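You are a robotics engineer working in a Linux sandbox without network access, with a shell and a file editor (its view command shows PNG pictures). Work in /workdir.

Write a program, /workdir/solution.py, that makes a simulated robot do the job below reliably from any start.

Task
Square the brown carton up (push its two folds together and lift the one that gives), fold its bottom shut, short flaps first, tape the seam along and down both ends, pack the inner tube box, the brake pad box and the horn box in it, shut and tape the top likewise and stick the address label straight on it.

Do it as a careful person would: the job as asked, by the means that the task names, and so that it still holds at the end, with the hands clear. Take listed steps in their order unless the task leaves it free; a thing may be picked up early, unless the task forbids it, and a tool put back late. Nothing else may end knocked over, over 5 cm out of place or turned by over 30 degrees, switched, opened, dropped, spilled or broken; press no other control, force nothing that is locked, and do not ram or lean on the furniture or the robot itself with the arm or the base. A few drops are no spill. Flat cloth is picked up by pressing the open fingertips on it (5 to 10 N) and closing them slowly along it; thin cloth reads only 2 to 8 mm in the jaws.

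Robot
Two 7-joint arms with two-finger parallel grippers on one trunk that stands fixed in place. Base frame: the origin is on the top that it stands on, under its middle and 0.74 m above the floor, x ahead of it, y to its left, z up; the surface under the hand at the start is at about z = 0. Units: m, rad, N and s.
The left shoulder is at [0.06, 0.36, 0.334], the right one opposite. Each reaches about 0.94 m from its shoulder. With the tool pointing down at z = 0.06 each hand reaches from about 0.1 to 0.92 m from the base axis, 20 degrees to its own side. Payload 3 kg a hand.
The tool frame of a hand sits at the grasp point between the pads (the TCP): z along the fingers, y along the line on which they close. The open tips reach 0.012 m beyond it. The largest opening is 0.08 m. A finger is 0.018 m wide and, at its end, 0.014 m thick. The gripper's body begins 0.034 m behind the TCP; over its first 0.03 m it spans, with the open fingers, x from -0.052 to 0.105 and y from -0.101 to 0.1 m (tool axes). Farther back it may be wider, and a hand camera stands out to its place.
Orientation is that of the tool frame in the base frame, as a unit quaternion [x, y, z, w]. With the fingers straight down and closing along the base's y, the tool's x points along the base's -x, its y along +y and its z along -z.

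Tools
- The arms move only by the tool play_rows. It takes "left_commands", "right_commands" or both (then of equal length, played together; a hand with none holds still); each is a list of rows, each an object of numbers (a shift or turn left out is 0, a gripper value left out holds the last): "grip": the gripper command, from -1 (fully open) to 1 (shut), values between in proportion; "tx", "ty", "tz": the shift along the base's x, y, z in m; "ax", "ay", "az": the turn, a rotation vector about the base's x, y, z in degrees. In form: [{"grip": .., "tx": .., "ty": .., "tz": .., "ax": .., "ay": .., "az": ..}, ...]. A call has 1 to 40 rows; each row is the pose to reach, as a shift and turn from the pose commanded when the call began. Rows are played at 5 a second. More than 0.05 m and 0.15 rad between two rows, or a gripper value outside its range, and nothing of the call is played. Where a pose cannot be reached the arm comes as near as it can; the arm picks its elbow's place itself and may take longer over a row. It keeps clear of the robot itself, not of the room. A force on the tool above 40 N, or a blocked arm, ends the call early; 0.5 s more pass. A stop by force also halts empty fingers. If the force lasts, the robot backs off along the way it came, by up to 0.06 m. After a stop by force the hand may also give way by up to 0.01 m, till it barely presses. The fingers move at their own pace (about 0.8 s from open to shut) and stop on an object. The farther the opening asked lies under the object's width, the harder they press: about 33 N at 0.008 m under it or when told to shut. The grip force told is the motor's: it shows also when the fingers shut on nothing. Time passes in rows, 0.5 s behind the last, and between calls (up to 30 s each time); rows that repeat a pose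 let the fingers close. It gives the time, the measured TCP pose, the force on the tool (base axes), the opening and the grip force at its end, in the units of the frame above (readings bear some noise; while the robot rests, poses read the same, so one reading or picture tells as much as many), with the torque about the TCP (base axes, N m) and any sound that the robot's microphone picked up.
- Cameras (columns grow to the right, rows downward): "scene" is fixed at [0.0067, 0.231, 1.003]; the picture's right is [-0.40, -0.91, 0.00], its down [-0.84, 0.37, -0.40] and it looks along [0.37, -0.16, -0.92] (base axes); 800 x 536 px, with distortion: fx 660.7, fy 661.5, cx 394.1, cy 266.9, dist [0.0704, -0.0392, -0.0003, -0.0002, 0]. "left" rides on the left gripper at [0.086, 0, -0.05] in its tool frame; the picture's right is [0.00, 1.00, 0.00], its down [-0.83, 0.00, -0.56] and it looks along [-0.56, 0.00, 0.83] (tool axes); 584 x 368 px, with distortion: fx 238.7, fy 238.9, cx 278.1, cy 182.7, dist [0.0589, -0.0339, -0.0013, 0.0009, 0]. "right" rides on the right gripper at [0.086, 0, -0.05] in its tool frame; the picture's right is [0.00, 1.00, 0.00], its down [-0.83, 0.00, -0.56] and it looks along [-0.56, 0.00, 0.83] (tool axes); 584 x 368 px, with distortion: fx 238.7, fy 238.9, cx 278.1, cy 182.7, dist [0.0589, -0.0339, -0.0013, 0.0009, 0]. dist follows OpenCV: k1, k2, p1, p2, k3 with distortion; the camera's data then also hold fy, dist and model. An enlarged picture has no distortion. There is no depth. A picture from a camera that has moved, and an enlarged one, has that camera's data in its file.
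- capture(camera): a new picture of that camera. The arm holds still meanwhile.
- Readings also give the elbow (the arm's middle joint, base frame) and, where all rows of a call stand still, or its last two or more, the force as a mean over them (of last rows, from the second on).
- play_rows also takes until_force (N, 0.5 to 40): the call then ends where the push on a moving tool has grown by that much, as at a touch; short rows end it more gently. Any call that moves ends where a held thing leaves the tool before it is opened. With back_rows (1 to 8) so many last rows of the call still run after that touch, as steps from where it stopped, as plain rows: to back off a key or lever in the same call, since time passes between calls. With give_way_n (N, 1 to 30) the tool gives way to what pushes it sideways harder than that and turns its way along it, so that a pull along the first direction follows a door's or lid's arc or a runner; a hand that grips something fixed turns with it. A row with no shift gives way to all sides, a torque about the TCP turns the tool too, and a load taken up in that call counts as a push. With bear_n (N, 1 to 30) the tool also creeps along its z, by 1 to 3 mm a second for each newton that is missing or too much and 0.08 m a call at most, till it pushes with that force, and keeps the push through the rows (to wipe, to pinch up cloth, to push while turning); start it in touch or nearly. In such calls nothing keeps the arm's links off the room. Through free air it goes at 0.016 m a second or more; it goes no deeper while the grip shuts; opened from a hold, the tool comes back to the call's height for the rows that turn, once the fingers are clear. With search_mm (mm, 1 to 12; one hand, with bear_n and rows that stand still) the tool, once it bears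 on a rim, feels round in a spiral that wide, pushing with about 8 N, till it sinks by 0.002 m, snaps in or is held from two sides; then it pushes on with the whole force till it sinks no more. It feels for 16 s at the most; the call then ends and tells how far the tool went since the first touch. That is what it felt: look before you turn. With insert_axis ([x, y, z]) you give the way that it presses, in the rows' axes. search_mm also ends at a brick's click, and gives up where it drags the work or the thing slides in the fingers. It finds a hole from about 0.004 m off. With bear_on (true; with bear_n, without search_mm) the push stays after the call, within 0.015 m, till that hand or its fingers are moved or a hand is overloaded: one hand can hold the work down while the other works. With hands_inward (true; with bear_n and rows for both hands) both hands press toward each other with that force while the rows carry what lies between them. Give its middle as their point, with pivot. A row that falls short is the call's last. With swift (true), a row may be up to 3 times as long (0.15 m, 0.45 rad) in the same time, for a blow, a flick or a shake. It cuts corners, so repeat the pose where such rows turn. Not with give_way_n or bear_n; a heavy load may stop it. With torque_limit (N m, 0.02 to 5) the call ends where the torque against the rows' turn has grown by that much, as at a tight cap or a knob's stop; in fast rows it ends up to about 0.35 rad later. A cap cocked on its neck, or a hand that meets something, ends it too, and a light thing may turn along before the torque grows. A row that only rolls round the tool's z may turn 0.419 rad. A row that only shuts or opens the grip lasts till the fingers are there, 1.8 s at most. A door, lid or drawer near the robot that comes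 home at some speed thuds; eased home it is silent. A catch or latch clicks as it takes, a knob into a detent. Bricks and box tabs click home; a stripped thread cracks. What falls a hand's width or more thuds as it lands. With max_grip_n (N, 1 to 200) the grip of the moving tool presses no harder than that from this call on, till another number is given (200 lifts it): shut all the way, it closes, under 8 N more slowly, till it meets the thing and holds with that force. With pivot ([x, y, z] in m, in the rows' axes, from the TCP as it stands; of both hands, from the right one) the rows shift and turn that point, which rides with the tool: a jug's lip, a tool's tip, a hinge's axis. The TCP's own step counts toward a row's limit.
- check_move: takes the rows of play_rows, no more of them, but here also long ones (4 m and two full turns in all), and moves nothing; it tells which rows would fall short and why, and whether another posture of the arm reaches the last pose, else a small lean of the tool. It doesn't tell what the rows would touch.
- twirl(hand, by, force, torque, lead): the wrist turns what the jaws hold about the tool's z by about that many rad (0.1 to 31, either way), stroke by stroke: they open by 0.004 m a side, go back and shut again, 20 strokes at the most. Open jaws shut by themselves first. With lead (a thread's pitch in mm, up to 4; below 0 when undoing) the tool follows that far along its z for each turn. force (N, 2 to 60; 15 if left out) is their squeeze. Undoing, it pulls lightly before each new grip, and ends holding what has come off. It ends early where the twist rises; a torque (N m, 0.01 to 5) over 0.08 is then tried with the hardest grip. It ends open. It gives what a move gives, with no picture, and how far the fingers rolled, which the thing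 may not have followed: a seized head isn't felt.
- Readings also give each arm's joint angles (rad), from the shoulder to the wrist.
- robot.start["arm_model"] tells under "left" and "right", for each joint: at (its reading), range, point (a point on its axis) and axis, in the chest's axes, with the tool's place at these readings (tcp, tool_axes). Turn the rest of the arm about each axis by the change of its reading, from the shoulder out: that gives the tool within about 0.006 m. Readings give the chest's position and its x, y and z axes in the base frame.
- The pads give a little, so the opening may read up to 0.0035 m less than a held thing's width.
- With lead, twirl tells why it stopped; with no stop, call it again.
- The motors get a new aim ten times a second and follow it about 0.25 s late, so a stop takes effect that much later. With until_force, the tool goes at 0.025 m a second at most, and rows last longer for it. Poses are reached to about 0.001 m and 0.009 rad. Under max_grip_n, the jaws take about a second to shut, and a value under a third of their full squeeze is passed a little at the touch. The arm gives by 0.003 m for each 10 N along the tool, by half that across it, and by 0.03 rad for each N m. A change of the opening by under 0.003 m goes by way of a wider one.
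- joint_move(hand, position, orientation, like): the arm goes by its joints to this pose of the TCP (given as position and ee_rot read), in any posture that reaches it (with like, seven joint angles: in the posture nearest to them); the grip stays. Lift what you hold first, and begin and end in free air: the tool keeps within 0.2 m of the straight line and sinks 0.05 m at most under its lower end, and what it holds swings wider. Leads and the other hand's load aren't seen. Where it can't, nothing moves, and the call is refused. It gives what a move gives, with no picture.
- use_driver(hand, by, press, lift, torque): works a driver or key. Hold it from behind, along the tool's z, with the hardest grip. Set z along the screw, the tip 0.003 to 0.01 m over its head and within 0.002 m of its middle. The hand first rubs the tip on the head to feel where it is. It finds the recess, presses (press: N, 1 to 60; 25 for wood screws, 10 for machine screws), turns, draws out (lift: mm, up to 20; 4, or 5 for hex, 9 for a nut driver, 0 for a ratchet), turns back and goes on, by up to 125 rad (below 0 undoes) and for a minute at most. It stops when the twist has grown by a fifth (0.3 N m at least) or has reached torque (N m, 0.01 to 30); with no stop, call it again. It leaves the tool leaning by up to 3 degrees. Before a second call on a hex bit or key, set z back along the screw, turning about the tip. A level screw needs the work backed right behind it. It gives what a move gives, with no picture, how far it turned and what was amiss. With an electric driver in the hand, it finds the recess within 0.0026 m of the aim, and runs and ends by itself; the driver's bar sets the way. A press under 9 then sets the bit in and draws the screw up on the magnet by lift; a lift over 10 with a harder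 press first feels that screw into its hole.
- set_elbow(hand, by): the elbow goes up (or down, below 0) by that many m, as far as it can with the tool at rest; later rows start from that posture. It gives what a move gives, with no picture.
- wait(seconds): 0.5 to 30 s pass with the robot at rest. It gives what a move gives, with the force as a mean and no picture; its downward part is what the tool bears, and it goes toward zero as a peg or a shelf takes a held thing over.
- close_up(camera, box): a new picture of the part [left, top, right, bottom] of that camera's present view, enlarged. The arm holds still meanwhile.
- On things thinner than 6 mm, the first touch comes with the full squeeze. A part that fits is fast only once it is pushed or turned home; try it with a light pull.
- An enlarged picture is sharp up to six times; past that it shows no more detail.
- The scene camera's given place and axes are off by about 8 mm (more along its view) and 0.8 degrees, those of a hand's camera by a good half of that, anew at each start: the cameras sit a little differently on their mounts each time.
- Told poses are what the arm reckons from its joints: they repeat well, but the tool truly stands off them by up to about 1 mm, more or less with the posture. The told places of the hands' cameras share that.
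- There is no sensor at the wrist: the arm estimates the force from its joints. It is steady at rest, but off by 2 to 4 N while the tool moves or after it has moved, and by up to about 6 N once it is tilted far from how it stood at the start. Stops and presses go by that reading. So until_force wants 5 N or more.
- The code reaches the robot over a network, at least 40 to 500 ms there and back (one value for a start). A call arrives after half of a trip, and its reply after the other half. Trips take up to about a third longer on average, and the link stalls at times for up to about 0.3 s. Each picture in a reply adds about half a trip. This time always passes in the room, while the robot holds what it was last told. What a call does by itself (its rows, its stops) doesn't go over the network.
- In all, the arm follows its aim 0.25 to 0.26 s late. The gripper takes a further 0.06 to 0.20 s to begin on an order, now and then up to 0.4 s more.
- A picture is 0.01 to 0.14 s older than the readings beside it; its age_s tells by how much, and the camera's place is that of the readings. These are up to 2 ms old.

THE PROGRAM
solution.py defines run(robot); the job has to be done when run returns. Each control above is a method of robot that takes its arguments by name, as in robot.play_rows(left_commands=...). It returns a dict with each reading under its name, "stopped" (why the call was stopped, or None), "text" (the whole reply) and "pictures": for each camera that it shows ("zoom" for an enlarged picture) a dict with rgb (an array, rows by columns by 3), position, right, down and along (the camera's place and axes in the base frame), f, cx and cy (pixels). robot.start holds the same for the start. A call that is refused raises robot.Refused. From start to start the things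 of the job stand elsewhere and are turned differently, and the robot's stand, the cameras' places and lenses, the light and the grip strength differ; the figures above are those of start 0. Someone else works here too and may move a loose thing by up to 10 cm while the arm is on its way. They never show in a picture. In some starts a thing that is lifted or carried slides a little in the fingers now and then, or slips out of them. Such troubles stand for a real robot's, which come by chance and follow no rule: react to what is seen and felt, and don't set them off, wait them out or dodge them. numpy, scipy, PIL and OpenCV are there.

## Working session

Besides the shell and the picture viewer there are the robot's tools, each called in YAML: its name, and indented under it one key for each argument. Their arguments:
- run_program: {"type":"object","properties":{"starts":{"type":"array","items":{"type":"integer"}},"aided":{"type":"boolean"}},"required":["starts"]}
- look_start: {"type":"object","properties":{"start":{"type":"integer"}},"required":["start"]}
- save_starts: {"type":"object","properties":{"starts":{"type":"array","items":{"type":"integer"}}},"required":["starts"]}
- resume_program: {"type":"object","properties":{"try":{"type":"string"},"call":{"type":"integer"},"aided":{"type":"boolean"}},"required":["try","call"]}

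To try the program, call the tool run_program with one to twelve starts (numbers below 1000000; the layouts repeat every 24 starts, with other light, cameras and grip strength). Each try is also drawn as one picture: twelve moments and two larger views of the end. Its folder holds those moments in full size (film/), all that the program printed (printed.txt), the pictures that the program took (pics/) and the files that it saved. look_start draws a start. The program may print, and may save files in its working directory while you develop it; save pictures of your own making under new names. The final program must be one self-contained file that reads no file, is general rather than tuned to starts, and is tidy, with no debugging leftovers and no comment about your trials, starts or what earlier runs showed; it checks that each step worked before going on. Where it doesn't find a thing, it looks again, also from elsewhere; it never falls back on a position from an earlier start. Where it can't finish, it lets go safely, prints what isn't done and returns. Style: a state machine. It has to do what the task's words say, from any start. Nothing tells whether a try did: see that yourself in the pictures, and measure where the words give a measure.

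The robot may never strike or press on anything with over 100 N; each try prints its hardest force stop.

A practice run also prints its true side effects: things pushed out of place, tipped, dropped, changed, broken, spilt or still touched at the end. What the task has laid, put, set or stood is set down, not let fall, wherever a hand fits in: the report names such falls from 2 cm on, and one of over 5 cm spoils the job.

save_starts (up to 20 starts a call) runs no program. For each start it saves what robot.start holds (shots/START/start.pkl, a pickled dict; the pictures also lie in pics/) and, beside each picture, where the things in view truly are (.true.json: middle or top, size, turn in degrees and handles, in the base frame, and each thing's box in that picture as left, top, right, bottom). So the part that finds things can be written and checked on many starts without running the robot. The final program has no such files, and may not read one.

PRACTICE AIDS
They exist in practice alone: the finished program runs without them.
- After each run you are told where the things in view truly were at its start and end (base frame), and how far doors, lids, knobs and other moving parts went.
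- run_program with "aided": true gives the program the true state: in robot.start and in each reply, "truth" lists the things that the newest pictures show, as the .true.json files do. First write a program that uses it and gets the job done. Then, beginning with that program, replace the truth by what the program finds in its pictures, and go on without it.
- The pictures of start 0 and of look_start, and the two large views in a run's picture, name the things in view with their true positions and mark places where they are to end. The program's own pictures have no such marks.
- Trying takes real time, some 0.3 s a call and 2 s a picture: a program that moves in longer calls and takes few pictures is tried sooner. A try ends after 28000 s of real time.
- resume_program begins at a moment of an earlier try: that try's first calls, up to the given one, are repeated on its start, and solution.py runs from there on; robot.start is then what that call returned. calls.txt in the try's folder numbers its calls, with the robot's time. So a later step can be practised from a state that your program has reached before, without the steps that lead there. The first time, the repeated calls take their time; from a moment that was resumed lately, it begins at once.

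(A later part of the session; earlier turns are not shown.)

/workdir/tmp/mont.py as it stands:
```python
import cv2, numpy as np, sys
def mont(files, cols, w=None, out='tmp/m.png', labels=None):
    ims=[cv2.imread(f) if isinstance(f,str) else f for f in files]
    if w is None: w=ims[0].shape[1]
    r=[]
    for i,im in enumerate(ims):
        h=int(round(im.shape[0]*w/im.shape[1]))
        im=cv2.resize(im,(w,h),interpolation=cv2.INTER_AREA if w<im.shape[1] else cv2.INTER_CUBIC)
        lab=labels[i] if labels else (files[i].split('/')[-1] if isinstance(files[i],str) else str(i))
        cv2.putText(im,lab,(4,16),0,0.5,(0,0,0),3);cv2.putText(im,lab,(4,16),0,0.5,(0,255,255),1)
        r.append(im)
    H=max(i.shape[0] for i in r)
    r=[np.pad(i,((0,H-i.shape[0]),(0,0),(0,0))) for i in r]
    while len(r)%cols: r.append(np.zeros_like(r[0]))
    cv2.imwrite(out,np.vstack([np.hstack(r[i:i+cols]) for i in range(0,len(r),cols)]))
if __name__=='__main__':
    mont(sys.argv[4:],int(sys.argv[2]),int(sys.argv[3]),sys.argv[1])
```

View /workdir/tmp/m0.png

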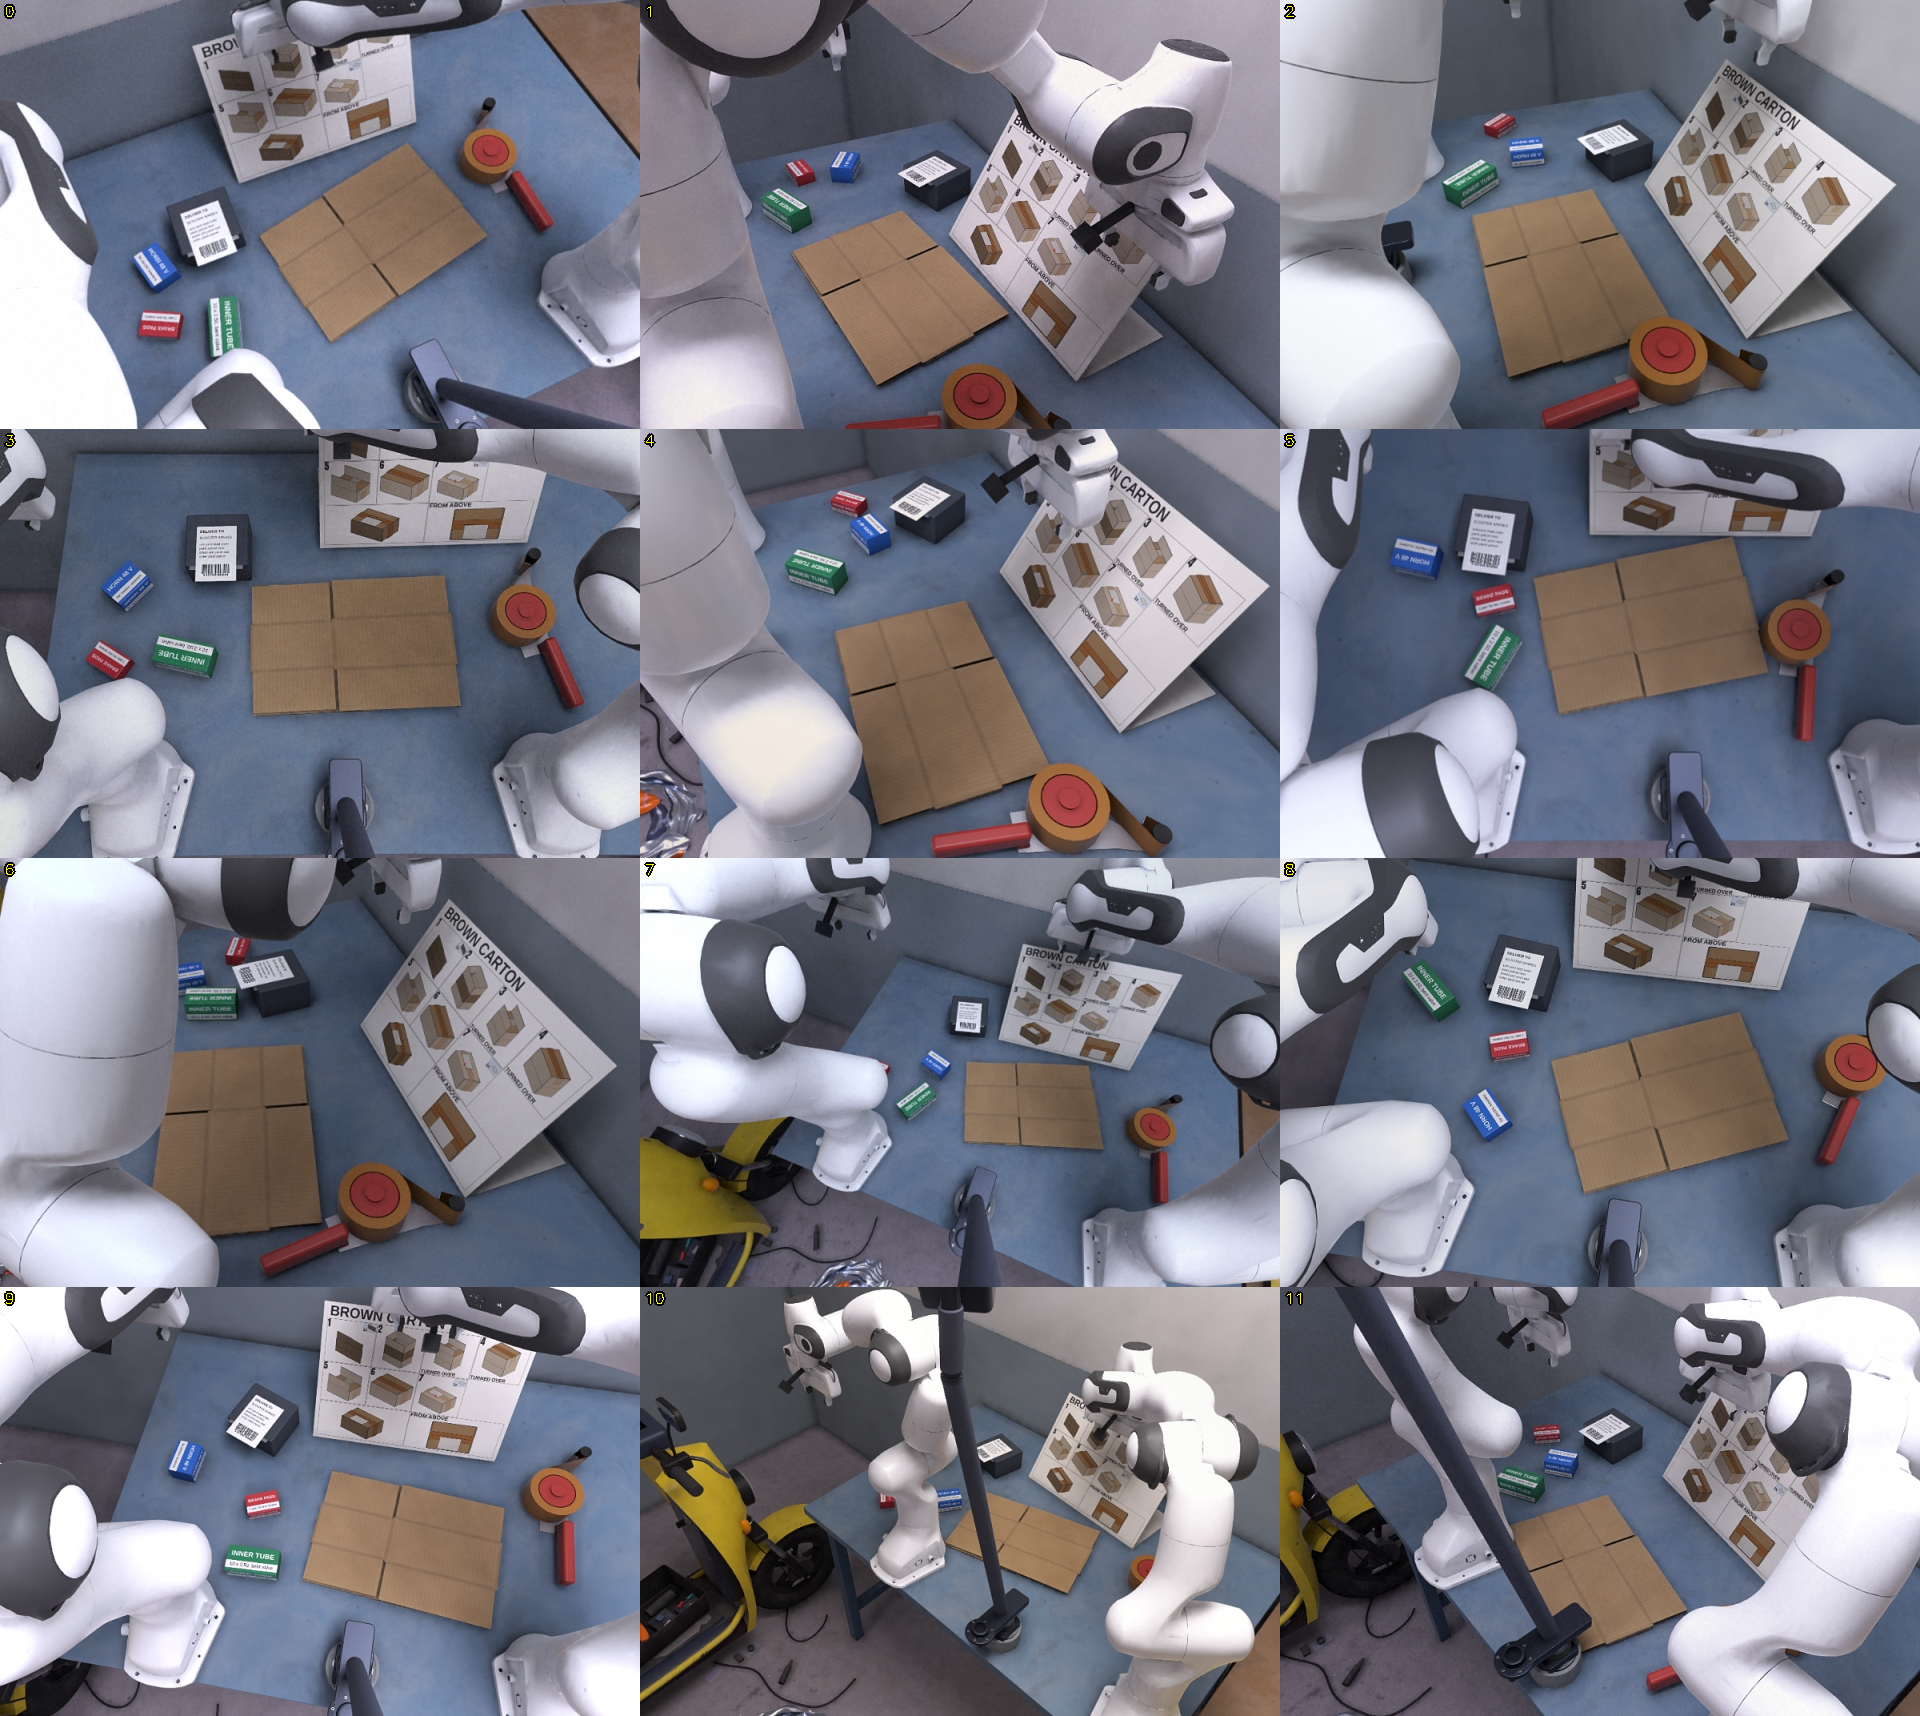

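View /workdir/tmp/m1.png

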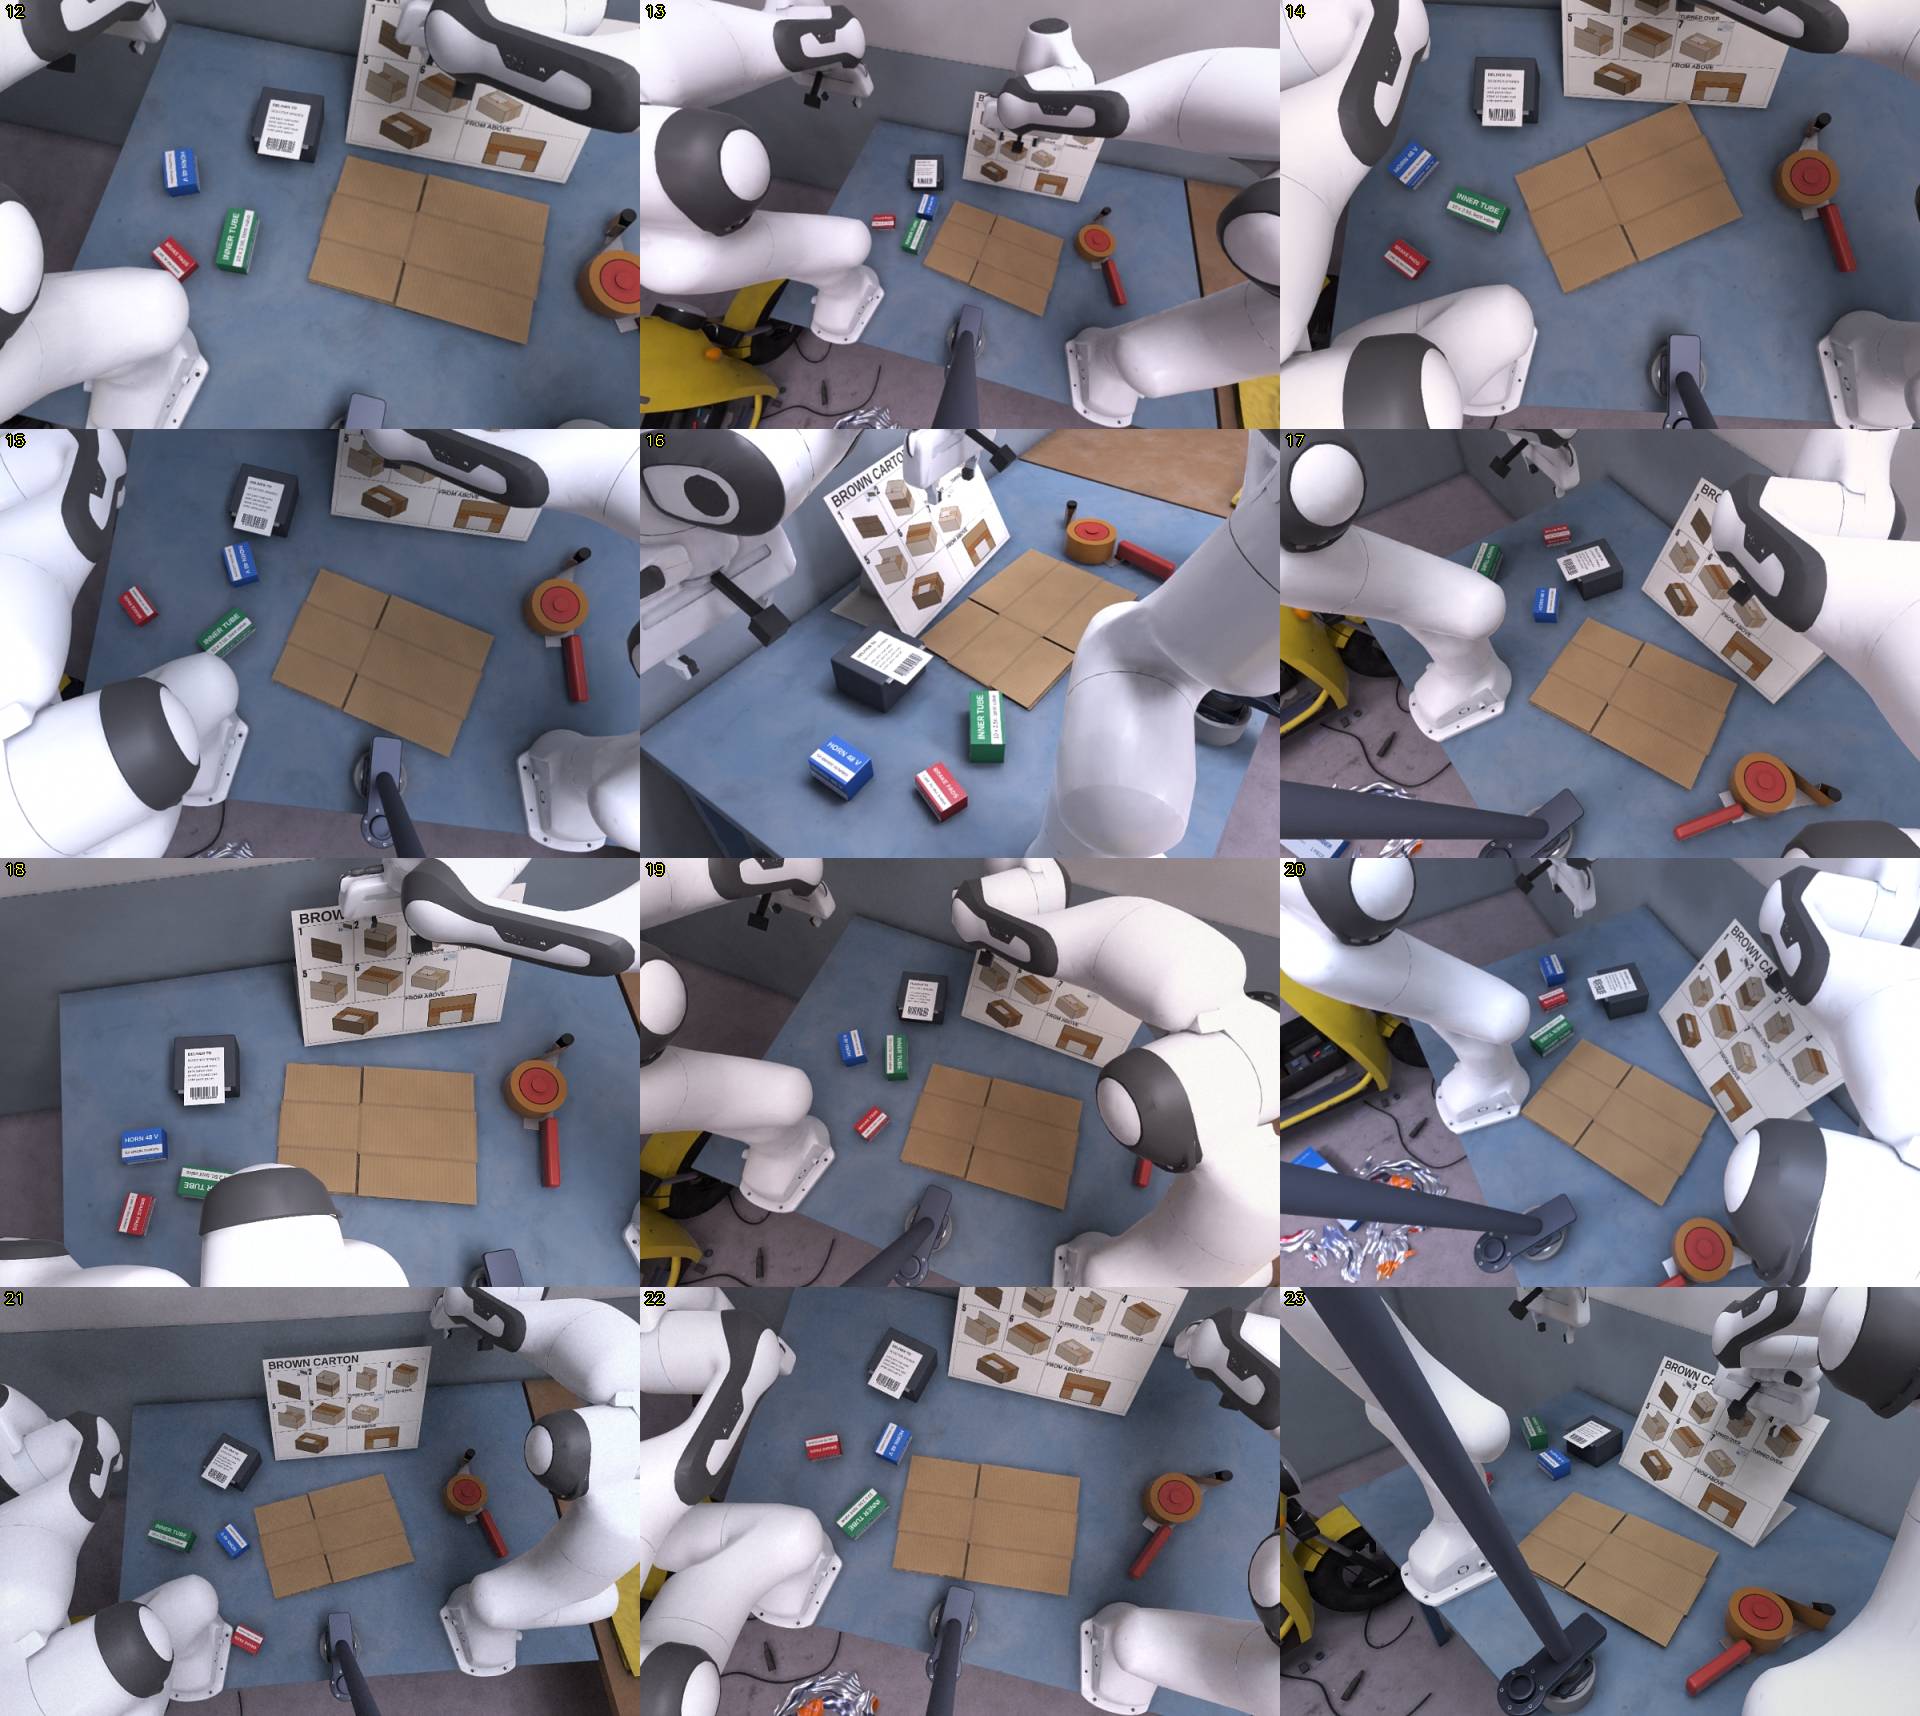

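```bash
cd /workdir; cat > solution.py <<'E'
import numpy as np, cv2, json
from scipy.spatial.transform import Rotation as Rot
def save(name, pic):
    cv2.imwrite(name+'.png', pic['rgb'][:,:,::-1])
def look(robot, hand, campos, target, roll=0):
    pass
def run(robot):
    print([a for a in dir(robot) if not a.startswith('_')])
    print(json.dumps(robot.start.get('truth'), indent=0)[:6000])
    r=robot.close_up(camera='right', box=[0,50,470,320]); print(r['text']); print({k:v for k,v in r['pictures']['zoom'].items() if k!='rgb'}, r['pictures']['zoom']['rgb'].shape)
    r=robot.close_up(camera='scene', box=[560,110,720,300])
    r=robot.close_up(camera='scene', box=[310,170,620,440])
    r=robot.close_up(camera='scene', box=[190,220,330,350])
    r=robot.joint_move(hand='right', position=[0.42,-0.04,0.30], orientation=[0,1,0,0]); print(r['text'])
    r=robot.capture(camera='right'); print(r['text'])
    r=robot.close_up(camera='right', box=[80,100,480,360])
    r=robot.close_up(camera='right', box=[80,100,280,230])
    r=robot.close_up(camera='right', box=[280,100,480,230])
    r=robot.joint_move(hand='right', position=[0.30,-0.36,0.20], orientation=[0,1,0,0]); print(r['text'])
    r=robot.capture(camera='right'); print(r['text']); print(json.dumps(r.get('truth')))
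    r=robot.close_up(camera='right', box=[130,0,430,260])
    r=robot.play_rows(right_commands=[{'tz':0.01}]); print(r['text']); print(list(r.keys()), list(r['pictures'].keys()))
    r=robot.check_move(right_commands=[{'tz':0.01},{'tx':0.9}]); print(r)
E
```

```text
(no output)
```

run_program:
  starts: [0]
  aided: true

```text
start 0: the program crashed; ended at 2 s after 10 calls; force stops 0; side effects: none; picture: runs/003_start0/film.png
truly, at the start (base frame, m): brown carton middle [0.3, 0.043, 0.002], turned -80.0 degrees; inner tube box middle [0.253, 0.3, 0.025], turned 164.0 degrees; brown carton inside top [0.256, 0.035, 0.084], turned -80.0 degrees; brake pad box middle [0.31, 0.409, 0.015], turned 62.0 degrees; horn box middle [0.419, 0.382, 0.023], turned -165.0 degrees; address label middle [0.425, 0.265, 0.075], turned -91.0 degrees; carton leaflet middle [0.626, -0.042, 0.133], turned -92.0 degrees; brown carton back top flap middle [0.418, -0.098, 0.011], turned to 0.0 degrees (shut 90.0, open 0.0); brown carton front top flap middle [0.39, 0.059, 0.002], turned to 0.0 degrees (shut 90.0, open 0.0); brown carton left top flap middle [0.38, 0.093, 0.008], turned to 0.0 degrees (shut 90.0, open 0.0); label feeder middle [0.451, 0.265, 0.038], turned -91.0 degrees; brown carton back wall middle [0.329, -0.114, 0.011], turned to 178.0 degrees (shut 90.0, open 0.0); brown carton left wall middle [0.294, 0.078, 0.008], turned to 2.0 degrees (shut 90.0, open 0.0)
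truly, at the end (base frame, m): brown carton middle [0.3, 0.043, 0.002], turned -80.0 degrees; inner tube box middle [0.253, 0.3, 0.025], turned 164.0 degrees; brown carton inside top [0.256, 0.035, 0.084], turned -80.0 degrees; brake pad box middle [0.31, 0.409, 0.015], turned 62.0 degrees; horn box middle [0.419, 0.382, 0.023], turned -165.0 degrees; address label middle [0.425, 0.265, 0.075], turned -91.0 degrees; carton leaflet middle [0.626, -0.042, 0.133], turned -92.0 degrees; brown carton back top flap middle [0.418, -0.098, 0.011], turned to 0.0 degrees (shut 90.0, open 0.0); brown carton back wall middle [0.329, -0.114, 0.011], turned to 178.0 degrees (shut 90.0, open 0.0); brown carton front top flap middle [0.39, 0.059, 0.002], turned to 0.0 degrees (shut 90.0, open 0.0); brown carton left top flap middle [0.38, 0.093, 0.008], turned to 0.0 degrees (shut 90.0, open 0.0); brown carton left wall middle [0.294, 0.078, 0.008], turned to 2.0 degrees (shut 90.0, open 0.0); brown carton back bottom flap middle [0.239, -0.13, 0.011], turned to 0.0 degrees (shut 90.0, open 0.0); brown carton front bottom flap middle [0.21, 0.027, 0.002], turned to 0.0 degrees (shut 90.0, open 0.0); brown carton left bottom flap middle [0.208, 0.062, 0.008], turned to 0.0 degrees (shut 90.0, open 0.0); label feeder middle [0.451, 0.265, 0.038], turned -91.0 degrees
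truly, parts that move: brown carton back top flap turns from 90 (shut) to 0 (open) degrees: 0 at the start, 0 to 0 on the way, 0 at the end; brown carton front top flap turns from 90 (shut) to 0 (open) degrees: 0 at the start, 0 to 0 on the way, 0 at the end; brown carton left top flap turns from 90 (shut) to 0 (open) degrees: 0 at the start, 0 to 0 on the way, 0 at the end; brown carton back wall turns from 90 (shut) to 0 (open) degrees: 178 at the start, 178 to 178 on the way, 178 at the end; brown carton left wall turns from 90 (shut) to 0 (open) degrees: 2 at the start, 2 to 2 on the way, 2 at the end; brown carton back bottom flap turns from 90 (shut) to 0 (open) degrees: 0 at the start, 0 to 0 on the way, 0 at the end; brown carton front bottom flap turns from 90 (shut) to 0 (open) degrees: 0 at the start, 0 to 0 on the way, 0 at the end; brown carton left bottom flap turns from 90 (shut) to 0 (open) degrees: 0 at the start, 0 to 0 on the way, 0 at the end
.35,
0.052,
0.002
],
"now": 0.0,
"shut_open": [
90.0,
0.0
]
},
{
"name": "brown carton left top flap",
"centre": [
0.38,
0.093,
0.008
],
"handles": [
[
0.412,
0.099,
0.008
]
],
"moves": "turns",
"axis": [
-0.18,
0.98,
-0.03
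],
"pivot": [
0.34,
0.086,
0.008
],
"now": 0.0,
"shut_open": [
90.0,
0.0
]
},
{
"name": "label feeder",
"centre": [
0.451,
0.265,
0.038
],
"size": [
0.12,
0.118,
0.075
],
"yaw": -91.0,
"tilt": 0,
"foot_top_z": [
0.0,
0.075
]
},
{
"name": "brown carton back wall",
"centre": [
0.329,
-0.114,
0.011
],
"moves": "turns",
"axis": [
-0.98,
-0.18,
0.0
],
"pivot": [
0.349,
-0.228,
0.009
],
"now": 178.0,
"shut_open": [
90.0,
0.0
]
},
{
"name": "brown carton left wall",
"centre": [
0.294,
0.078,
0.008
],
"moves": "turns",
"axis": [
-0.98,
-0.18,
0.0
],
"pivot": [
0.308,
-0.001,
0.01
],
"now": 2.0,
"shut_open": [
90.0,
0.0
]
}
]
1.25 times; it has an f, cx and cy of its own
{'position': array([0.4773, 0.0087, 0.3744]), 'right': array([ 2.e-03,  1.e+00, -2.e-04]), 'down': array([ 0.827 , -0.0016,  0.5622]), 'along': array([ 0.5622, -0.0014, -0.827 ]), 'f': 299.1, 'cx': 349.3, 'cy': 182.1, 'age_s': 0.047} (372, 584, 3)
clock: 2.0
left_position: [0.4153, 0.51, 0.3484]
left_ee_rot: [0.0, 1.0, 0.0, -0.001]
left_wrist_force: [-0.6, -0.4, 0.5]
left_moment: [0.07, -0.13, -0.1]
left_width: 0.08
left_grip_force: 0.0
left_joint angles: [-0.393, -0.513, -0.007, 2.539, -0.003, 1.117, -0.396]
left_elbow: [-0.0172, 0.329, 0.6501]
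right_position: [0.4196, -0.0399, 0.3003]
right_ee_rot: [0.001, 1.0, 0.0, 0.001]
right_wrist_force: [-0.7, -0.9, -2.1]
right_moment: [0.23, 0.06, 0.25]
right_width: 0.08
right_grip_force: 0.1
right_joint angles: [0.59, -0.161, 0.134, 2.34, 0.026, 0.962, 0.71]
right_elbow: [0.0791, -0.3339, 0.6589]
chest position: [-0.0001, 0.0002, 0.3341]
chest axes: [[1.0, -0.0001, 0.0], [0.0001, 1.0, 0.0], [0.0, 0.0, 1.0]]
taken
Traceback (most recent call last):
  File "solution.py", line 19, in run
    r=robot.joint_move(hand='right', position=[0.30,-0.36,0.20], orientation=[0,1,0,0]); print(r['text'])
Refused: it found no way there; nothing moved
```

```bash
cd /workdir; ls -R runs/003_start0; cat runs/003_start0/calls.txt; head -5 runs/003_start0/printed.txt; cd runs/003_start0/pics; python3 /workdir/tmp/mont.py /workdir/tmp/m.png 2 900 $(ls *zoom*.png)
```

```text
runs/003_start0:
calls.txt
film
film.png
pics
printed.txt
solution.py

runs/003_start0/film:
00_0s.png
01_0s.png
02_0s.png
03_0s.png
04_0s.png
05_0s.png
06_2s.png
07_2s.png
08_2s.png
09_2s.png
10_2s.png
11_2s.png

runs/003_start0/pics:
000_left.json
000_left.png
000_right.json
000_right.png
000_scene.json
000_scene.png
001_zoom.json
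001_zoom.png
002_zoom.json
002_zoom.png
003_zoom.json
003_zoom.png
004_zoom.json
004_zoom.png
006_right.json
006_right.png
007_zoom.json
007_zoom.png
008_zoom.json
008_zoom.png
009_zoom.json
009_zoom.png
1 0.1 s close_up
2 0.1 s close_up
3 0.2 s close_up
4 0.3 s close_up
5 2.0 s joint_move
6 2.0 s capture
7 2.1 s close_up
8 2.2 s close_up
9 2.3 s close_up
['Refused', 'start']
[
{
"name": "brown carton",
"centre": [
```

View /workdir/tmp/m.png

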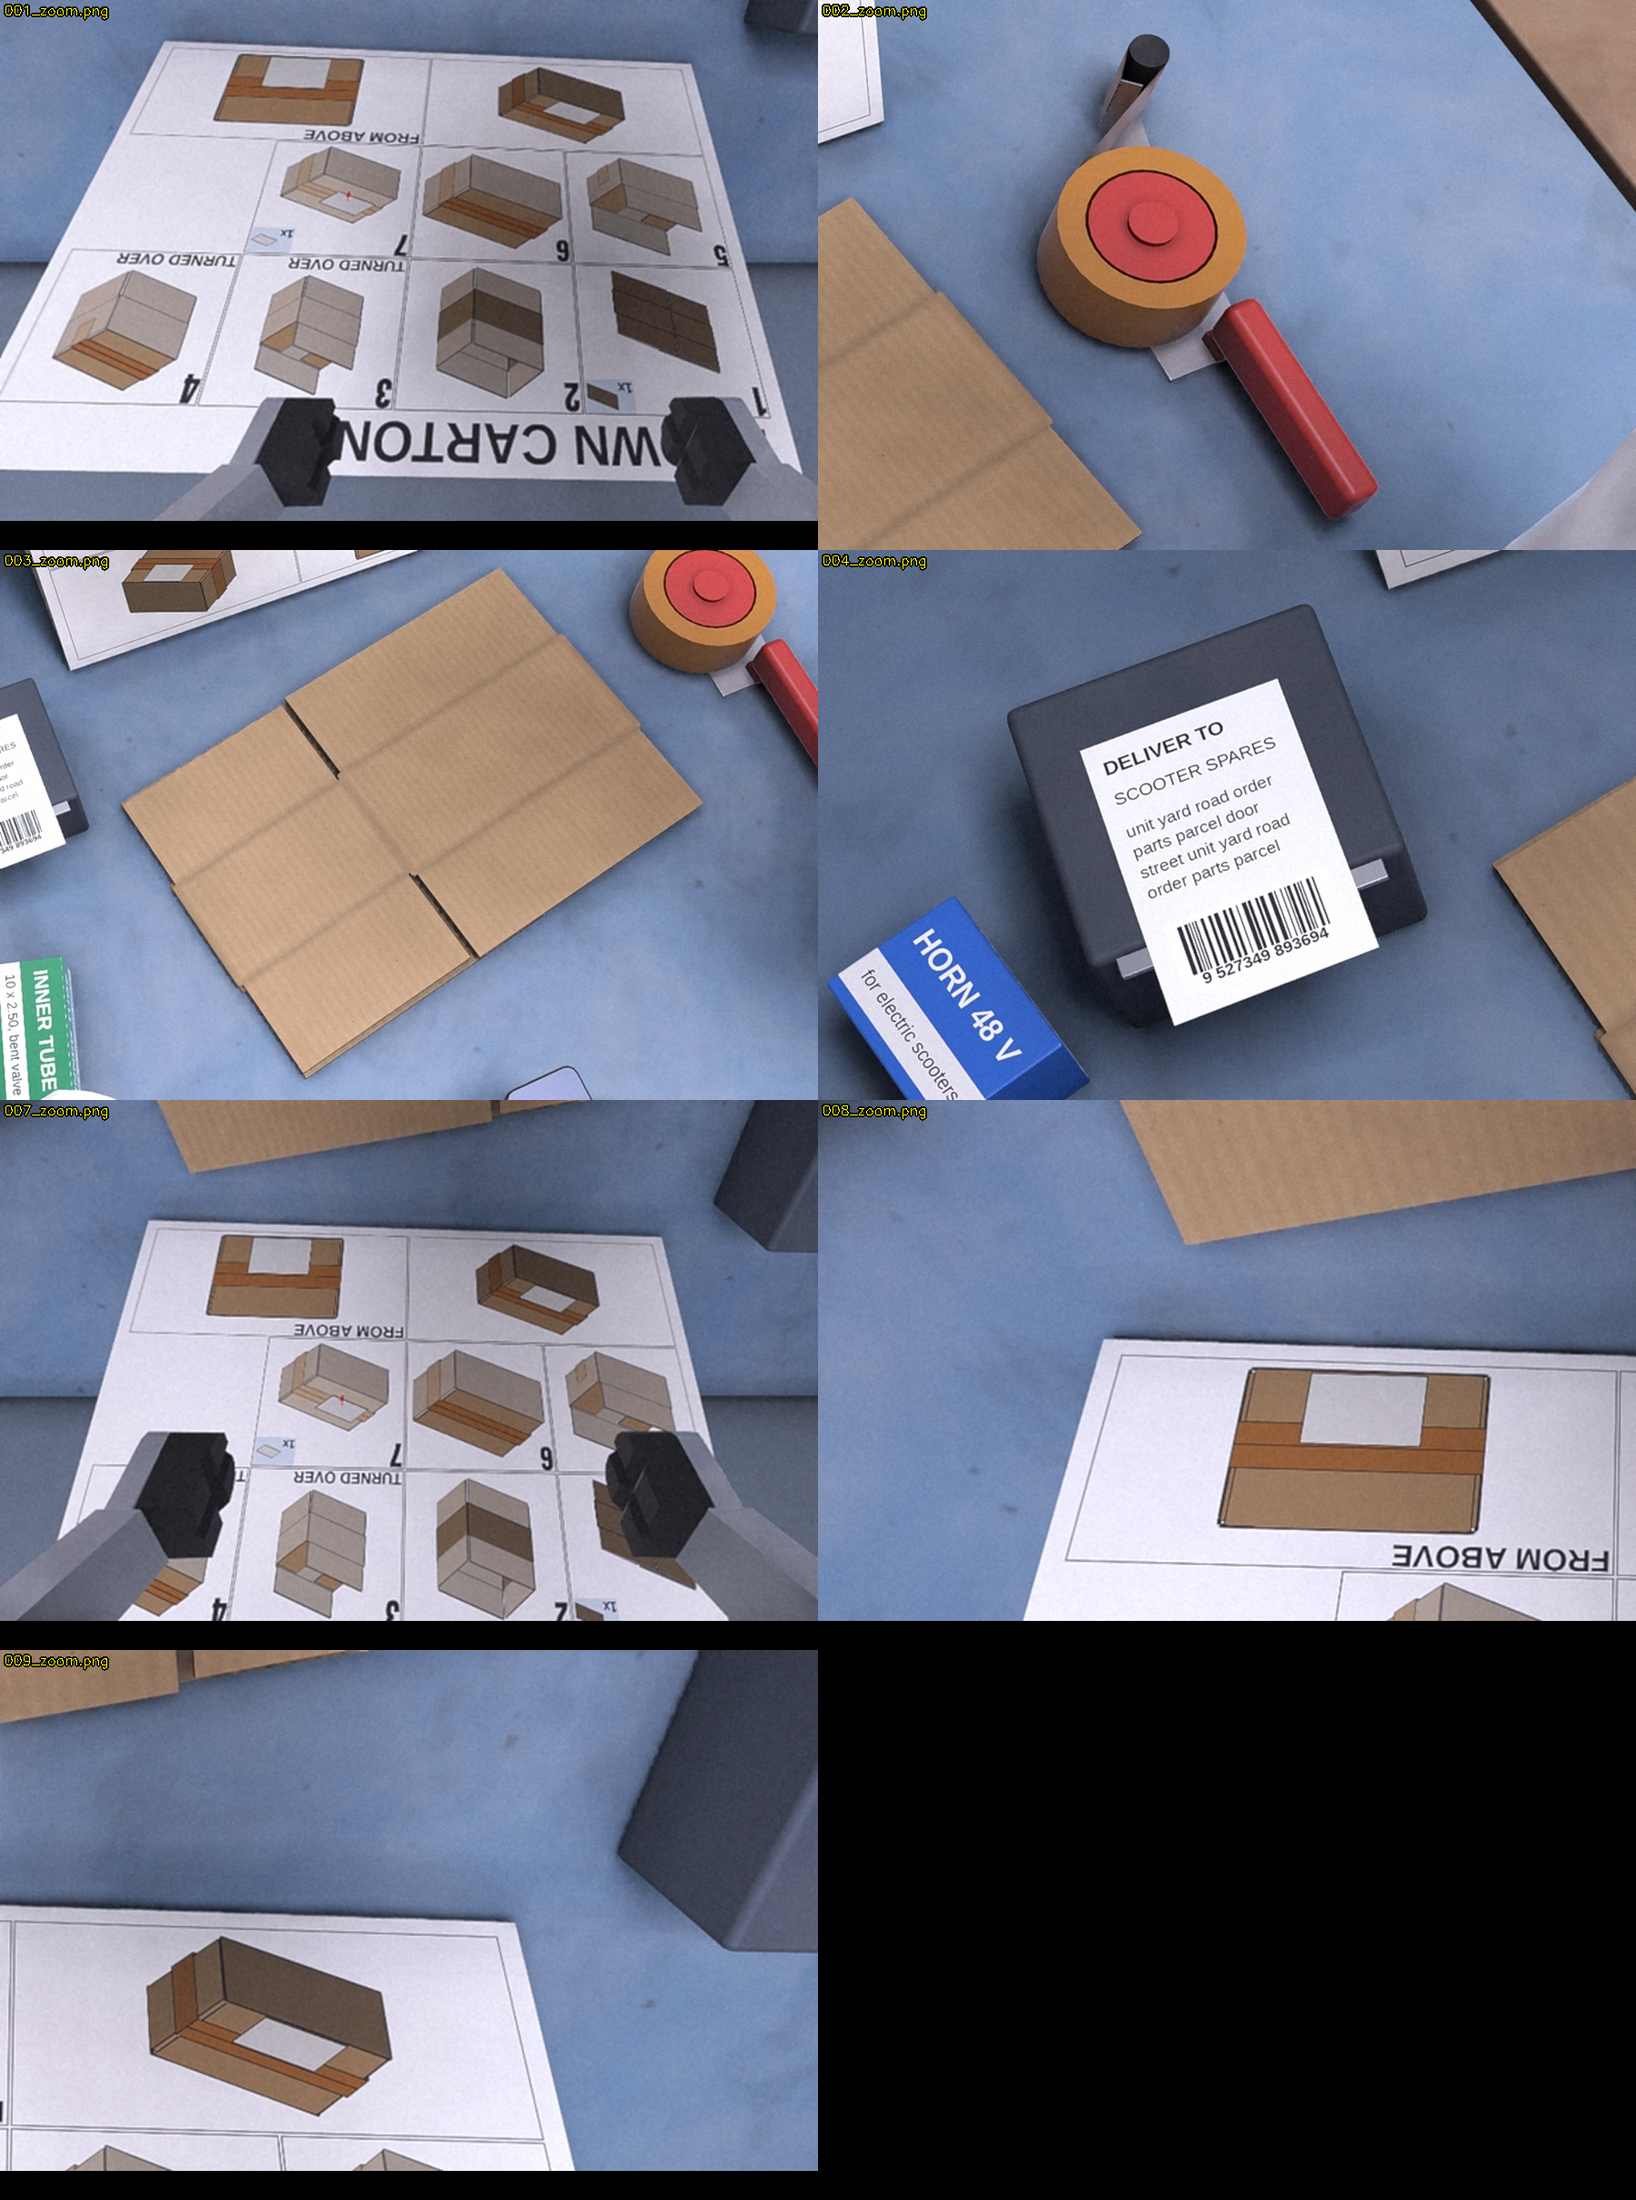

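View /workdir/runs/003_start0/film.png

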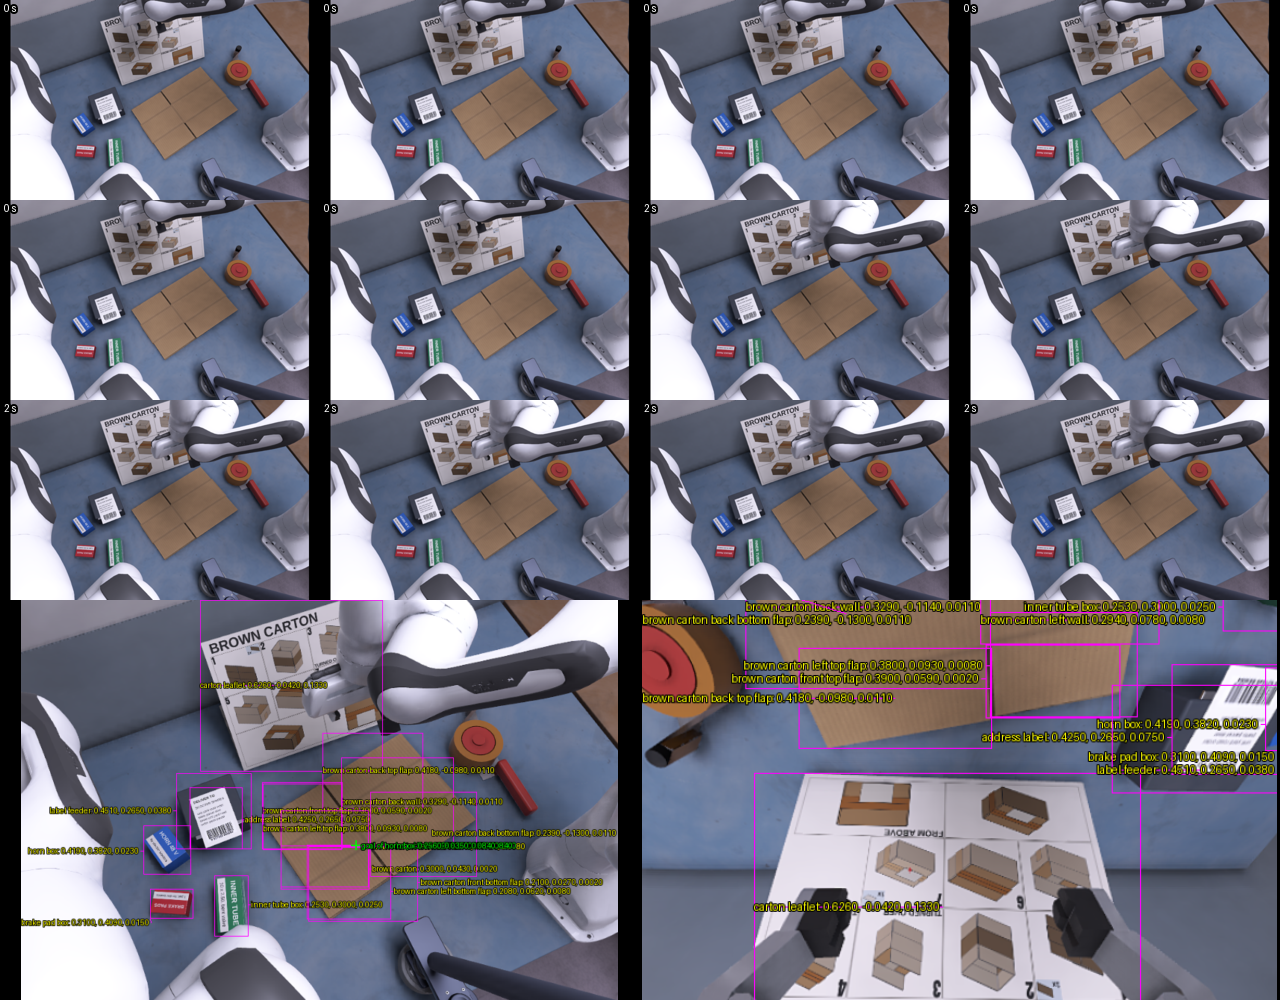

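```bash
cd /workdir; cat > tmp/lib0.py <<'E'
import numpy as np, cv2, json, math
from scipy.spatial.transform import Rotation as Rot
def unit(v):
    v=np.asarray(v,float); return v/np.linalg.norm(v)
def frame(z,y):
    z=unit(z); y=np.asarray(y,float); y=unit(y-z*(y@z)); return np.column_stack([np.cross(y,z),y,z])
CAM_P=np.array([0.086,0,-0.05]); CAM_R=np.array([[0,1,0],[-0.827,0,-0.5622],[-0.5622,0,0.827]]).T
def cam_pose(pos,target,right):
    a=unit(np.subtract(target,pos)); r=np.asarray(right,float); r=unit(r-a*(r@a)); d=np.cross(a,r)
    R=np.column_stack([r,d,a])@CAM_R.T
    R=Rot.from_matrix(R).as_matrix()
    return np.asarray(pos)-R@CAM_P,R
E
cat tmp/lib0.py > solution.py; cat >> solution.py <<'E'
def run(robot):
    def jm(h,p,R):
        try:
            r=robot.joint_move(hand=h, position=[float(x) for x in p], orientation=[float(x) for x in Rot.from_matrix(R).as_quat()]); print(r['right_joint angles']); return True
        except robot.Refused as e:
            print('refused',e); return False
    r=robot.play_rows(right_commands=[{'tz':0.01}]); print(r['text'][-300:]); print(list(r.keys()), list(r['pictures'].keys()))
    r=robot.check_move(right_commands=[{'tz':0.01},{'tx':0.9}]); print(r)
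    g=np.array([0.334,-0.393,0.0])
    jm('right',[0.45,-0.3,0.35],frame([0,0,-1],[0,1,0]))
    for pos,tg,rt in [(g+[0,0,0.4],g,[0,1,0]),(g+[0.1,-0.03,0.28],g+[0.1,-0.03,0],[1,0,0]),(g+[0.1,0.2,0.2],g+[0.1,-0.03,0],[-1,0,0]),(g+[0.3,-0.05,0.2],g+[0.1,-0.03,0],[0,-1,0]),(g+[0.1,-0.25,0.2],g+[0.1,-0.03,0],[1,0,0]),(g+[0.1,-0.25,0.2],g+[0.1,-0.03,0],[-1,0,0])]:
        p,R=cam_pose(pos,tg,rt); print(p)
        if jm('right',p,R):
            r=robot.capture(camera='right'); print([t for t in r['truth'] if 'gun' in t['name']])
            r=robot.close_up(camera='right', box=[278-100,183-63,278+100,183+63])
E
```

```text
(no output)
```

run_program:
  starts: [22]
  aided: true

```text
start 22: the program ran to its end; ended at 26 s after 21 calls; force stops 0; side effects: none; picture: runs/004_start22/film.png
truly, at the start (base frame, m): brown carton middle [0.22, 0.058, 0.002], turned -85.0 degrees; inner tube box middle [0.179, 0.248, 0.025], turned 149.0 degrees; brown carton inside top [0.175, 0.053, 0.084], turned -85.0 degrees; brake pad box middle [0.304, 0.375, 0.015], turned 116.0 degrees; horn box middle [0.348, 0.226, 0.023], turned 169.0 degrees; address label middle [0.499, 0.255, 0.075], turned -103.0 degrees; red tape gun middle [0.334, -0.393, 0.029], turned -23.0 degrees; carton leaflet middle [0.641, -0.062, 0.133], turned -90.0 degrees; label feeder middle [0.524, 0.249, 0.038], turned -103.0 degrees; brown carton back top flap middle [0.325, -0.093, 0.011], turned to 0.0 degrees (shut 90.0, open 0.0)
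truly, at the end (base frame, m): brown carton middle [0.22, 0.058, 0.002], turned -85.0 degrees; inner tube box middle [0.179, 0.248, 0.025], turned 149.0 degrees; brown carton inside top [0.175, 0.053, 0.084], turned -85.0 degrees; brake pad box middle [0.304, 0.375, 0.015], turned 116.0 degrees; horn box middle [0.348, 0.226, 0.023], turned 169.0 degrees; address label middle [0.499, 0.255, 0.075], turned -103.0 degrees; red tape gun middle [0.334, -0.393, 0.029], turned -23.0 degrees; label feeder middle [0.524, 0.249, 0.038], turned -103.0 degrees
truly, parts that move: brown carton back top flap turns from 90 (shut) to 0 (open) degrees: 0 at the start, 0 to 0 on the way, 0 at the end; brown carton back wall turns from 90 (shut) to 0 (open) degrees: 178 at the start, 178 to 178 on the way, 178 at the end; brown carton right top flap turns from 90 (shut) to 0 (open) degrees: -0 at the start, -0 to -0 on the way, -0 at the end; brown carton right wall turns from 90 (shut) to 0 (open) degrees: 2 at the start, 2 to 2 on the way, 2 at the end; brown carton right bottom flap turns from 90 (shut) to 0 (open) degrees: -0 at the start, -0 to -0 on the way, -0 at the end; brown carton back bottom flap turns from 90 (shut) to 0 (open) degrees: 0 at the start, 0 to 0 on the way, 0 at the end; brown carton front top flap turns from 90 (shut) to 0 (open) degrees: 0 at the start, 0 to 0 on the way, 0 at the end; brown carton left top flap turns from 90 (shut) to 0 (open) degrees: 0 at the start, 0 to 0 on the way, 0 at the end
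0.255, 0.075], 'size': [0.076, 0.114, 0.0], 'yaw': -103.0, 'tilt': 0, 'foot_top_z': [0.075, 0.076]}, {'name': 'red tape gun', 'centre': [0.334, -0.393, 0.029], 'size': [0.307, 0.125, 0.058], 'yaw': -23.0, 'tilt': 0, 'foot_top_z': [0.0, 0.058], 'handles': [[0.241, -0.372, 0.029]]}, {'name': 'carton leaflet', 'centre': [0.641, -0.062, 0.133], 'size': [0.42, 0.193, 0.265], 'yaw': -90.0, 'tilt': 0, 'foot_top_z': [0.0, 0.265]}, {'name': 'label feeder', 'centre': [0.524, 0.249, 0.038], 'size': [0.12, 0.118, 0.075], 'yaw': -103.0, 'tilt': 0, 'foot_top_z': [0.0, 0.075]}, {'name': 'brown carton back top flap', 'centre': [0.325, -0.093, 0.011], 'handles': [[0.357, -0.09, 0.011]], 'moves': 'turns', 'axis': [-0.09, 1.0, 0.0], 'pivot': [0.285, -0.097, 0.011], 'now': 0.0, 'shut_open': [90.0, 0.0]}], 'pictures': {}}
[0.089, -0.487, 0.059, 2.513, 0.028, 1.114, 0.131]
[ 0.37701208 -0.393       0.31030072]
[-0.096, -0.284, 0.016, 2.403, -0.035, 1.616, -0.072]
[{'name': 'red tape gun', 'centre': [0.334, -0.393, 0.029], 'size': [0.307, 0.125, 0.058], 'yaw': -23.0, 'tilt': 0, 'foot_top_z': [0.0, 0.058], 'handles': [[0.241, -0.372, 0.029]]}]
[ 0.434      -0.46601208  0.19030072]
[-0.534, -0.068, 0.056, 2.555, 0.616, 1.052, 0.672]
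[{'name': 'red tape gun', 'centre': [0.334, -0.393, 0.029], 'size': [0.307, 0.125, 0.058], 'yaw': -23.0, 'tilt': 0, 'foot_top_z': [0.0, 0.058], 'handles': [[0.241, -0.372, 0.029]]}]
[ 0.434      -0.23246391  0.10868407]
[0.75, 0.632, -0.003, 2.121, -0.827, 1.717, -0.286]
[{'name': 'red tape gun', 'centre': [0.334, -0.393, 0.029], 'size': [0.307, 0.125, 0.058], 'yaw': -23.0, 'tilt': 0, 'foot_top_z': [0.0, 0.058], 'handles': [[0.241, -0.372, 0.029]]}]
[ 0.54031688 -0.4366731   0.1671451 ]
[-1.278, 0.372, 1.121, 2.281, -0.384, 0.93, -2.981]
[{'name': 'red tape gun', 'centre': [0.334, -0.393, 0.029], 'size': [0.307, 0.125, 0.058], 'yaw': -23.0, 'tilt': 0, 'foot_top_z': [0.0, 0.058], 'handles': [[0.241, -0.372, 0.029]]}]
[ 0.434      -0.60556102  0.10783535]
[-0.691, 0.812, -0.243, 1.772, 0.799, 1.969, 0.269]
[{'name': 'red tape gun', 'centre': [0.334, -0.393, 0.029], 'size': [0.307, 0.125, 0.058], 'yaw': -23.0, 'tilt': 0, 'foot_top_z': [0.0, 0.058], 'handles': [[0.241, -0.372, 0.029]]}]
[ 0.434      -0.54769487  0.17148805]
[0.962, -0.775, -1.557, 2.531, -0.738, 0.932, -1.566]
[{'name': 'red tape gun', 'centre': [0.334, -0.393, 0.029], 'size': [0.307, 0.125, 0.058], 'yaw': -23.0, 'tilt': 0, 'foot_top_z': [0.0, 0.058], 'handles': [[0.241, -0.372, 0.029]]}]
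```

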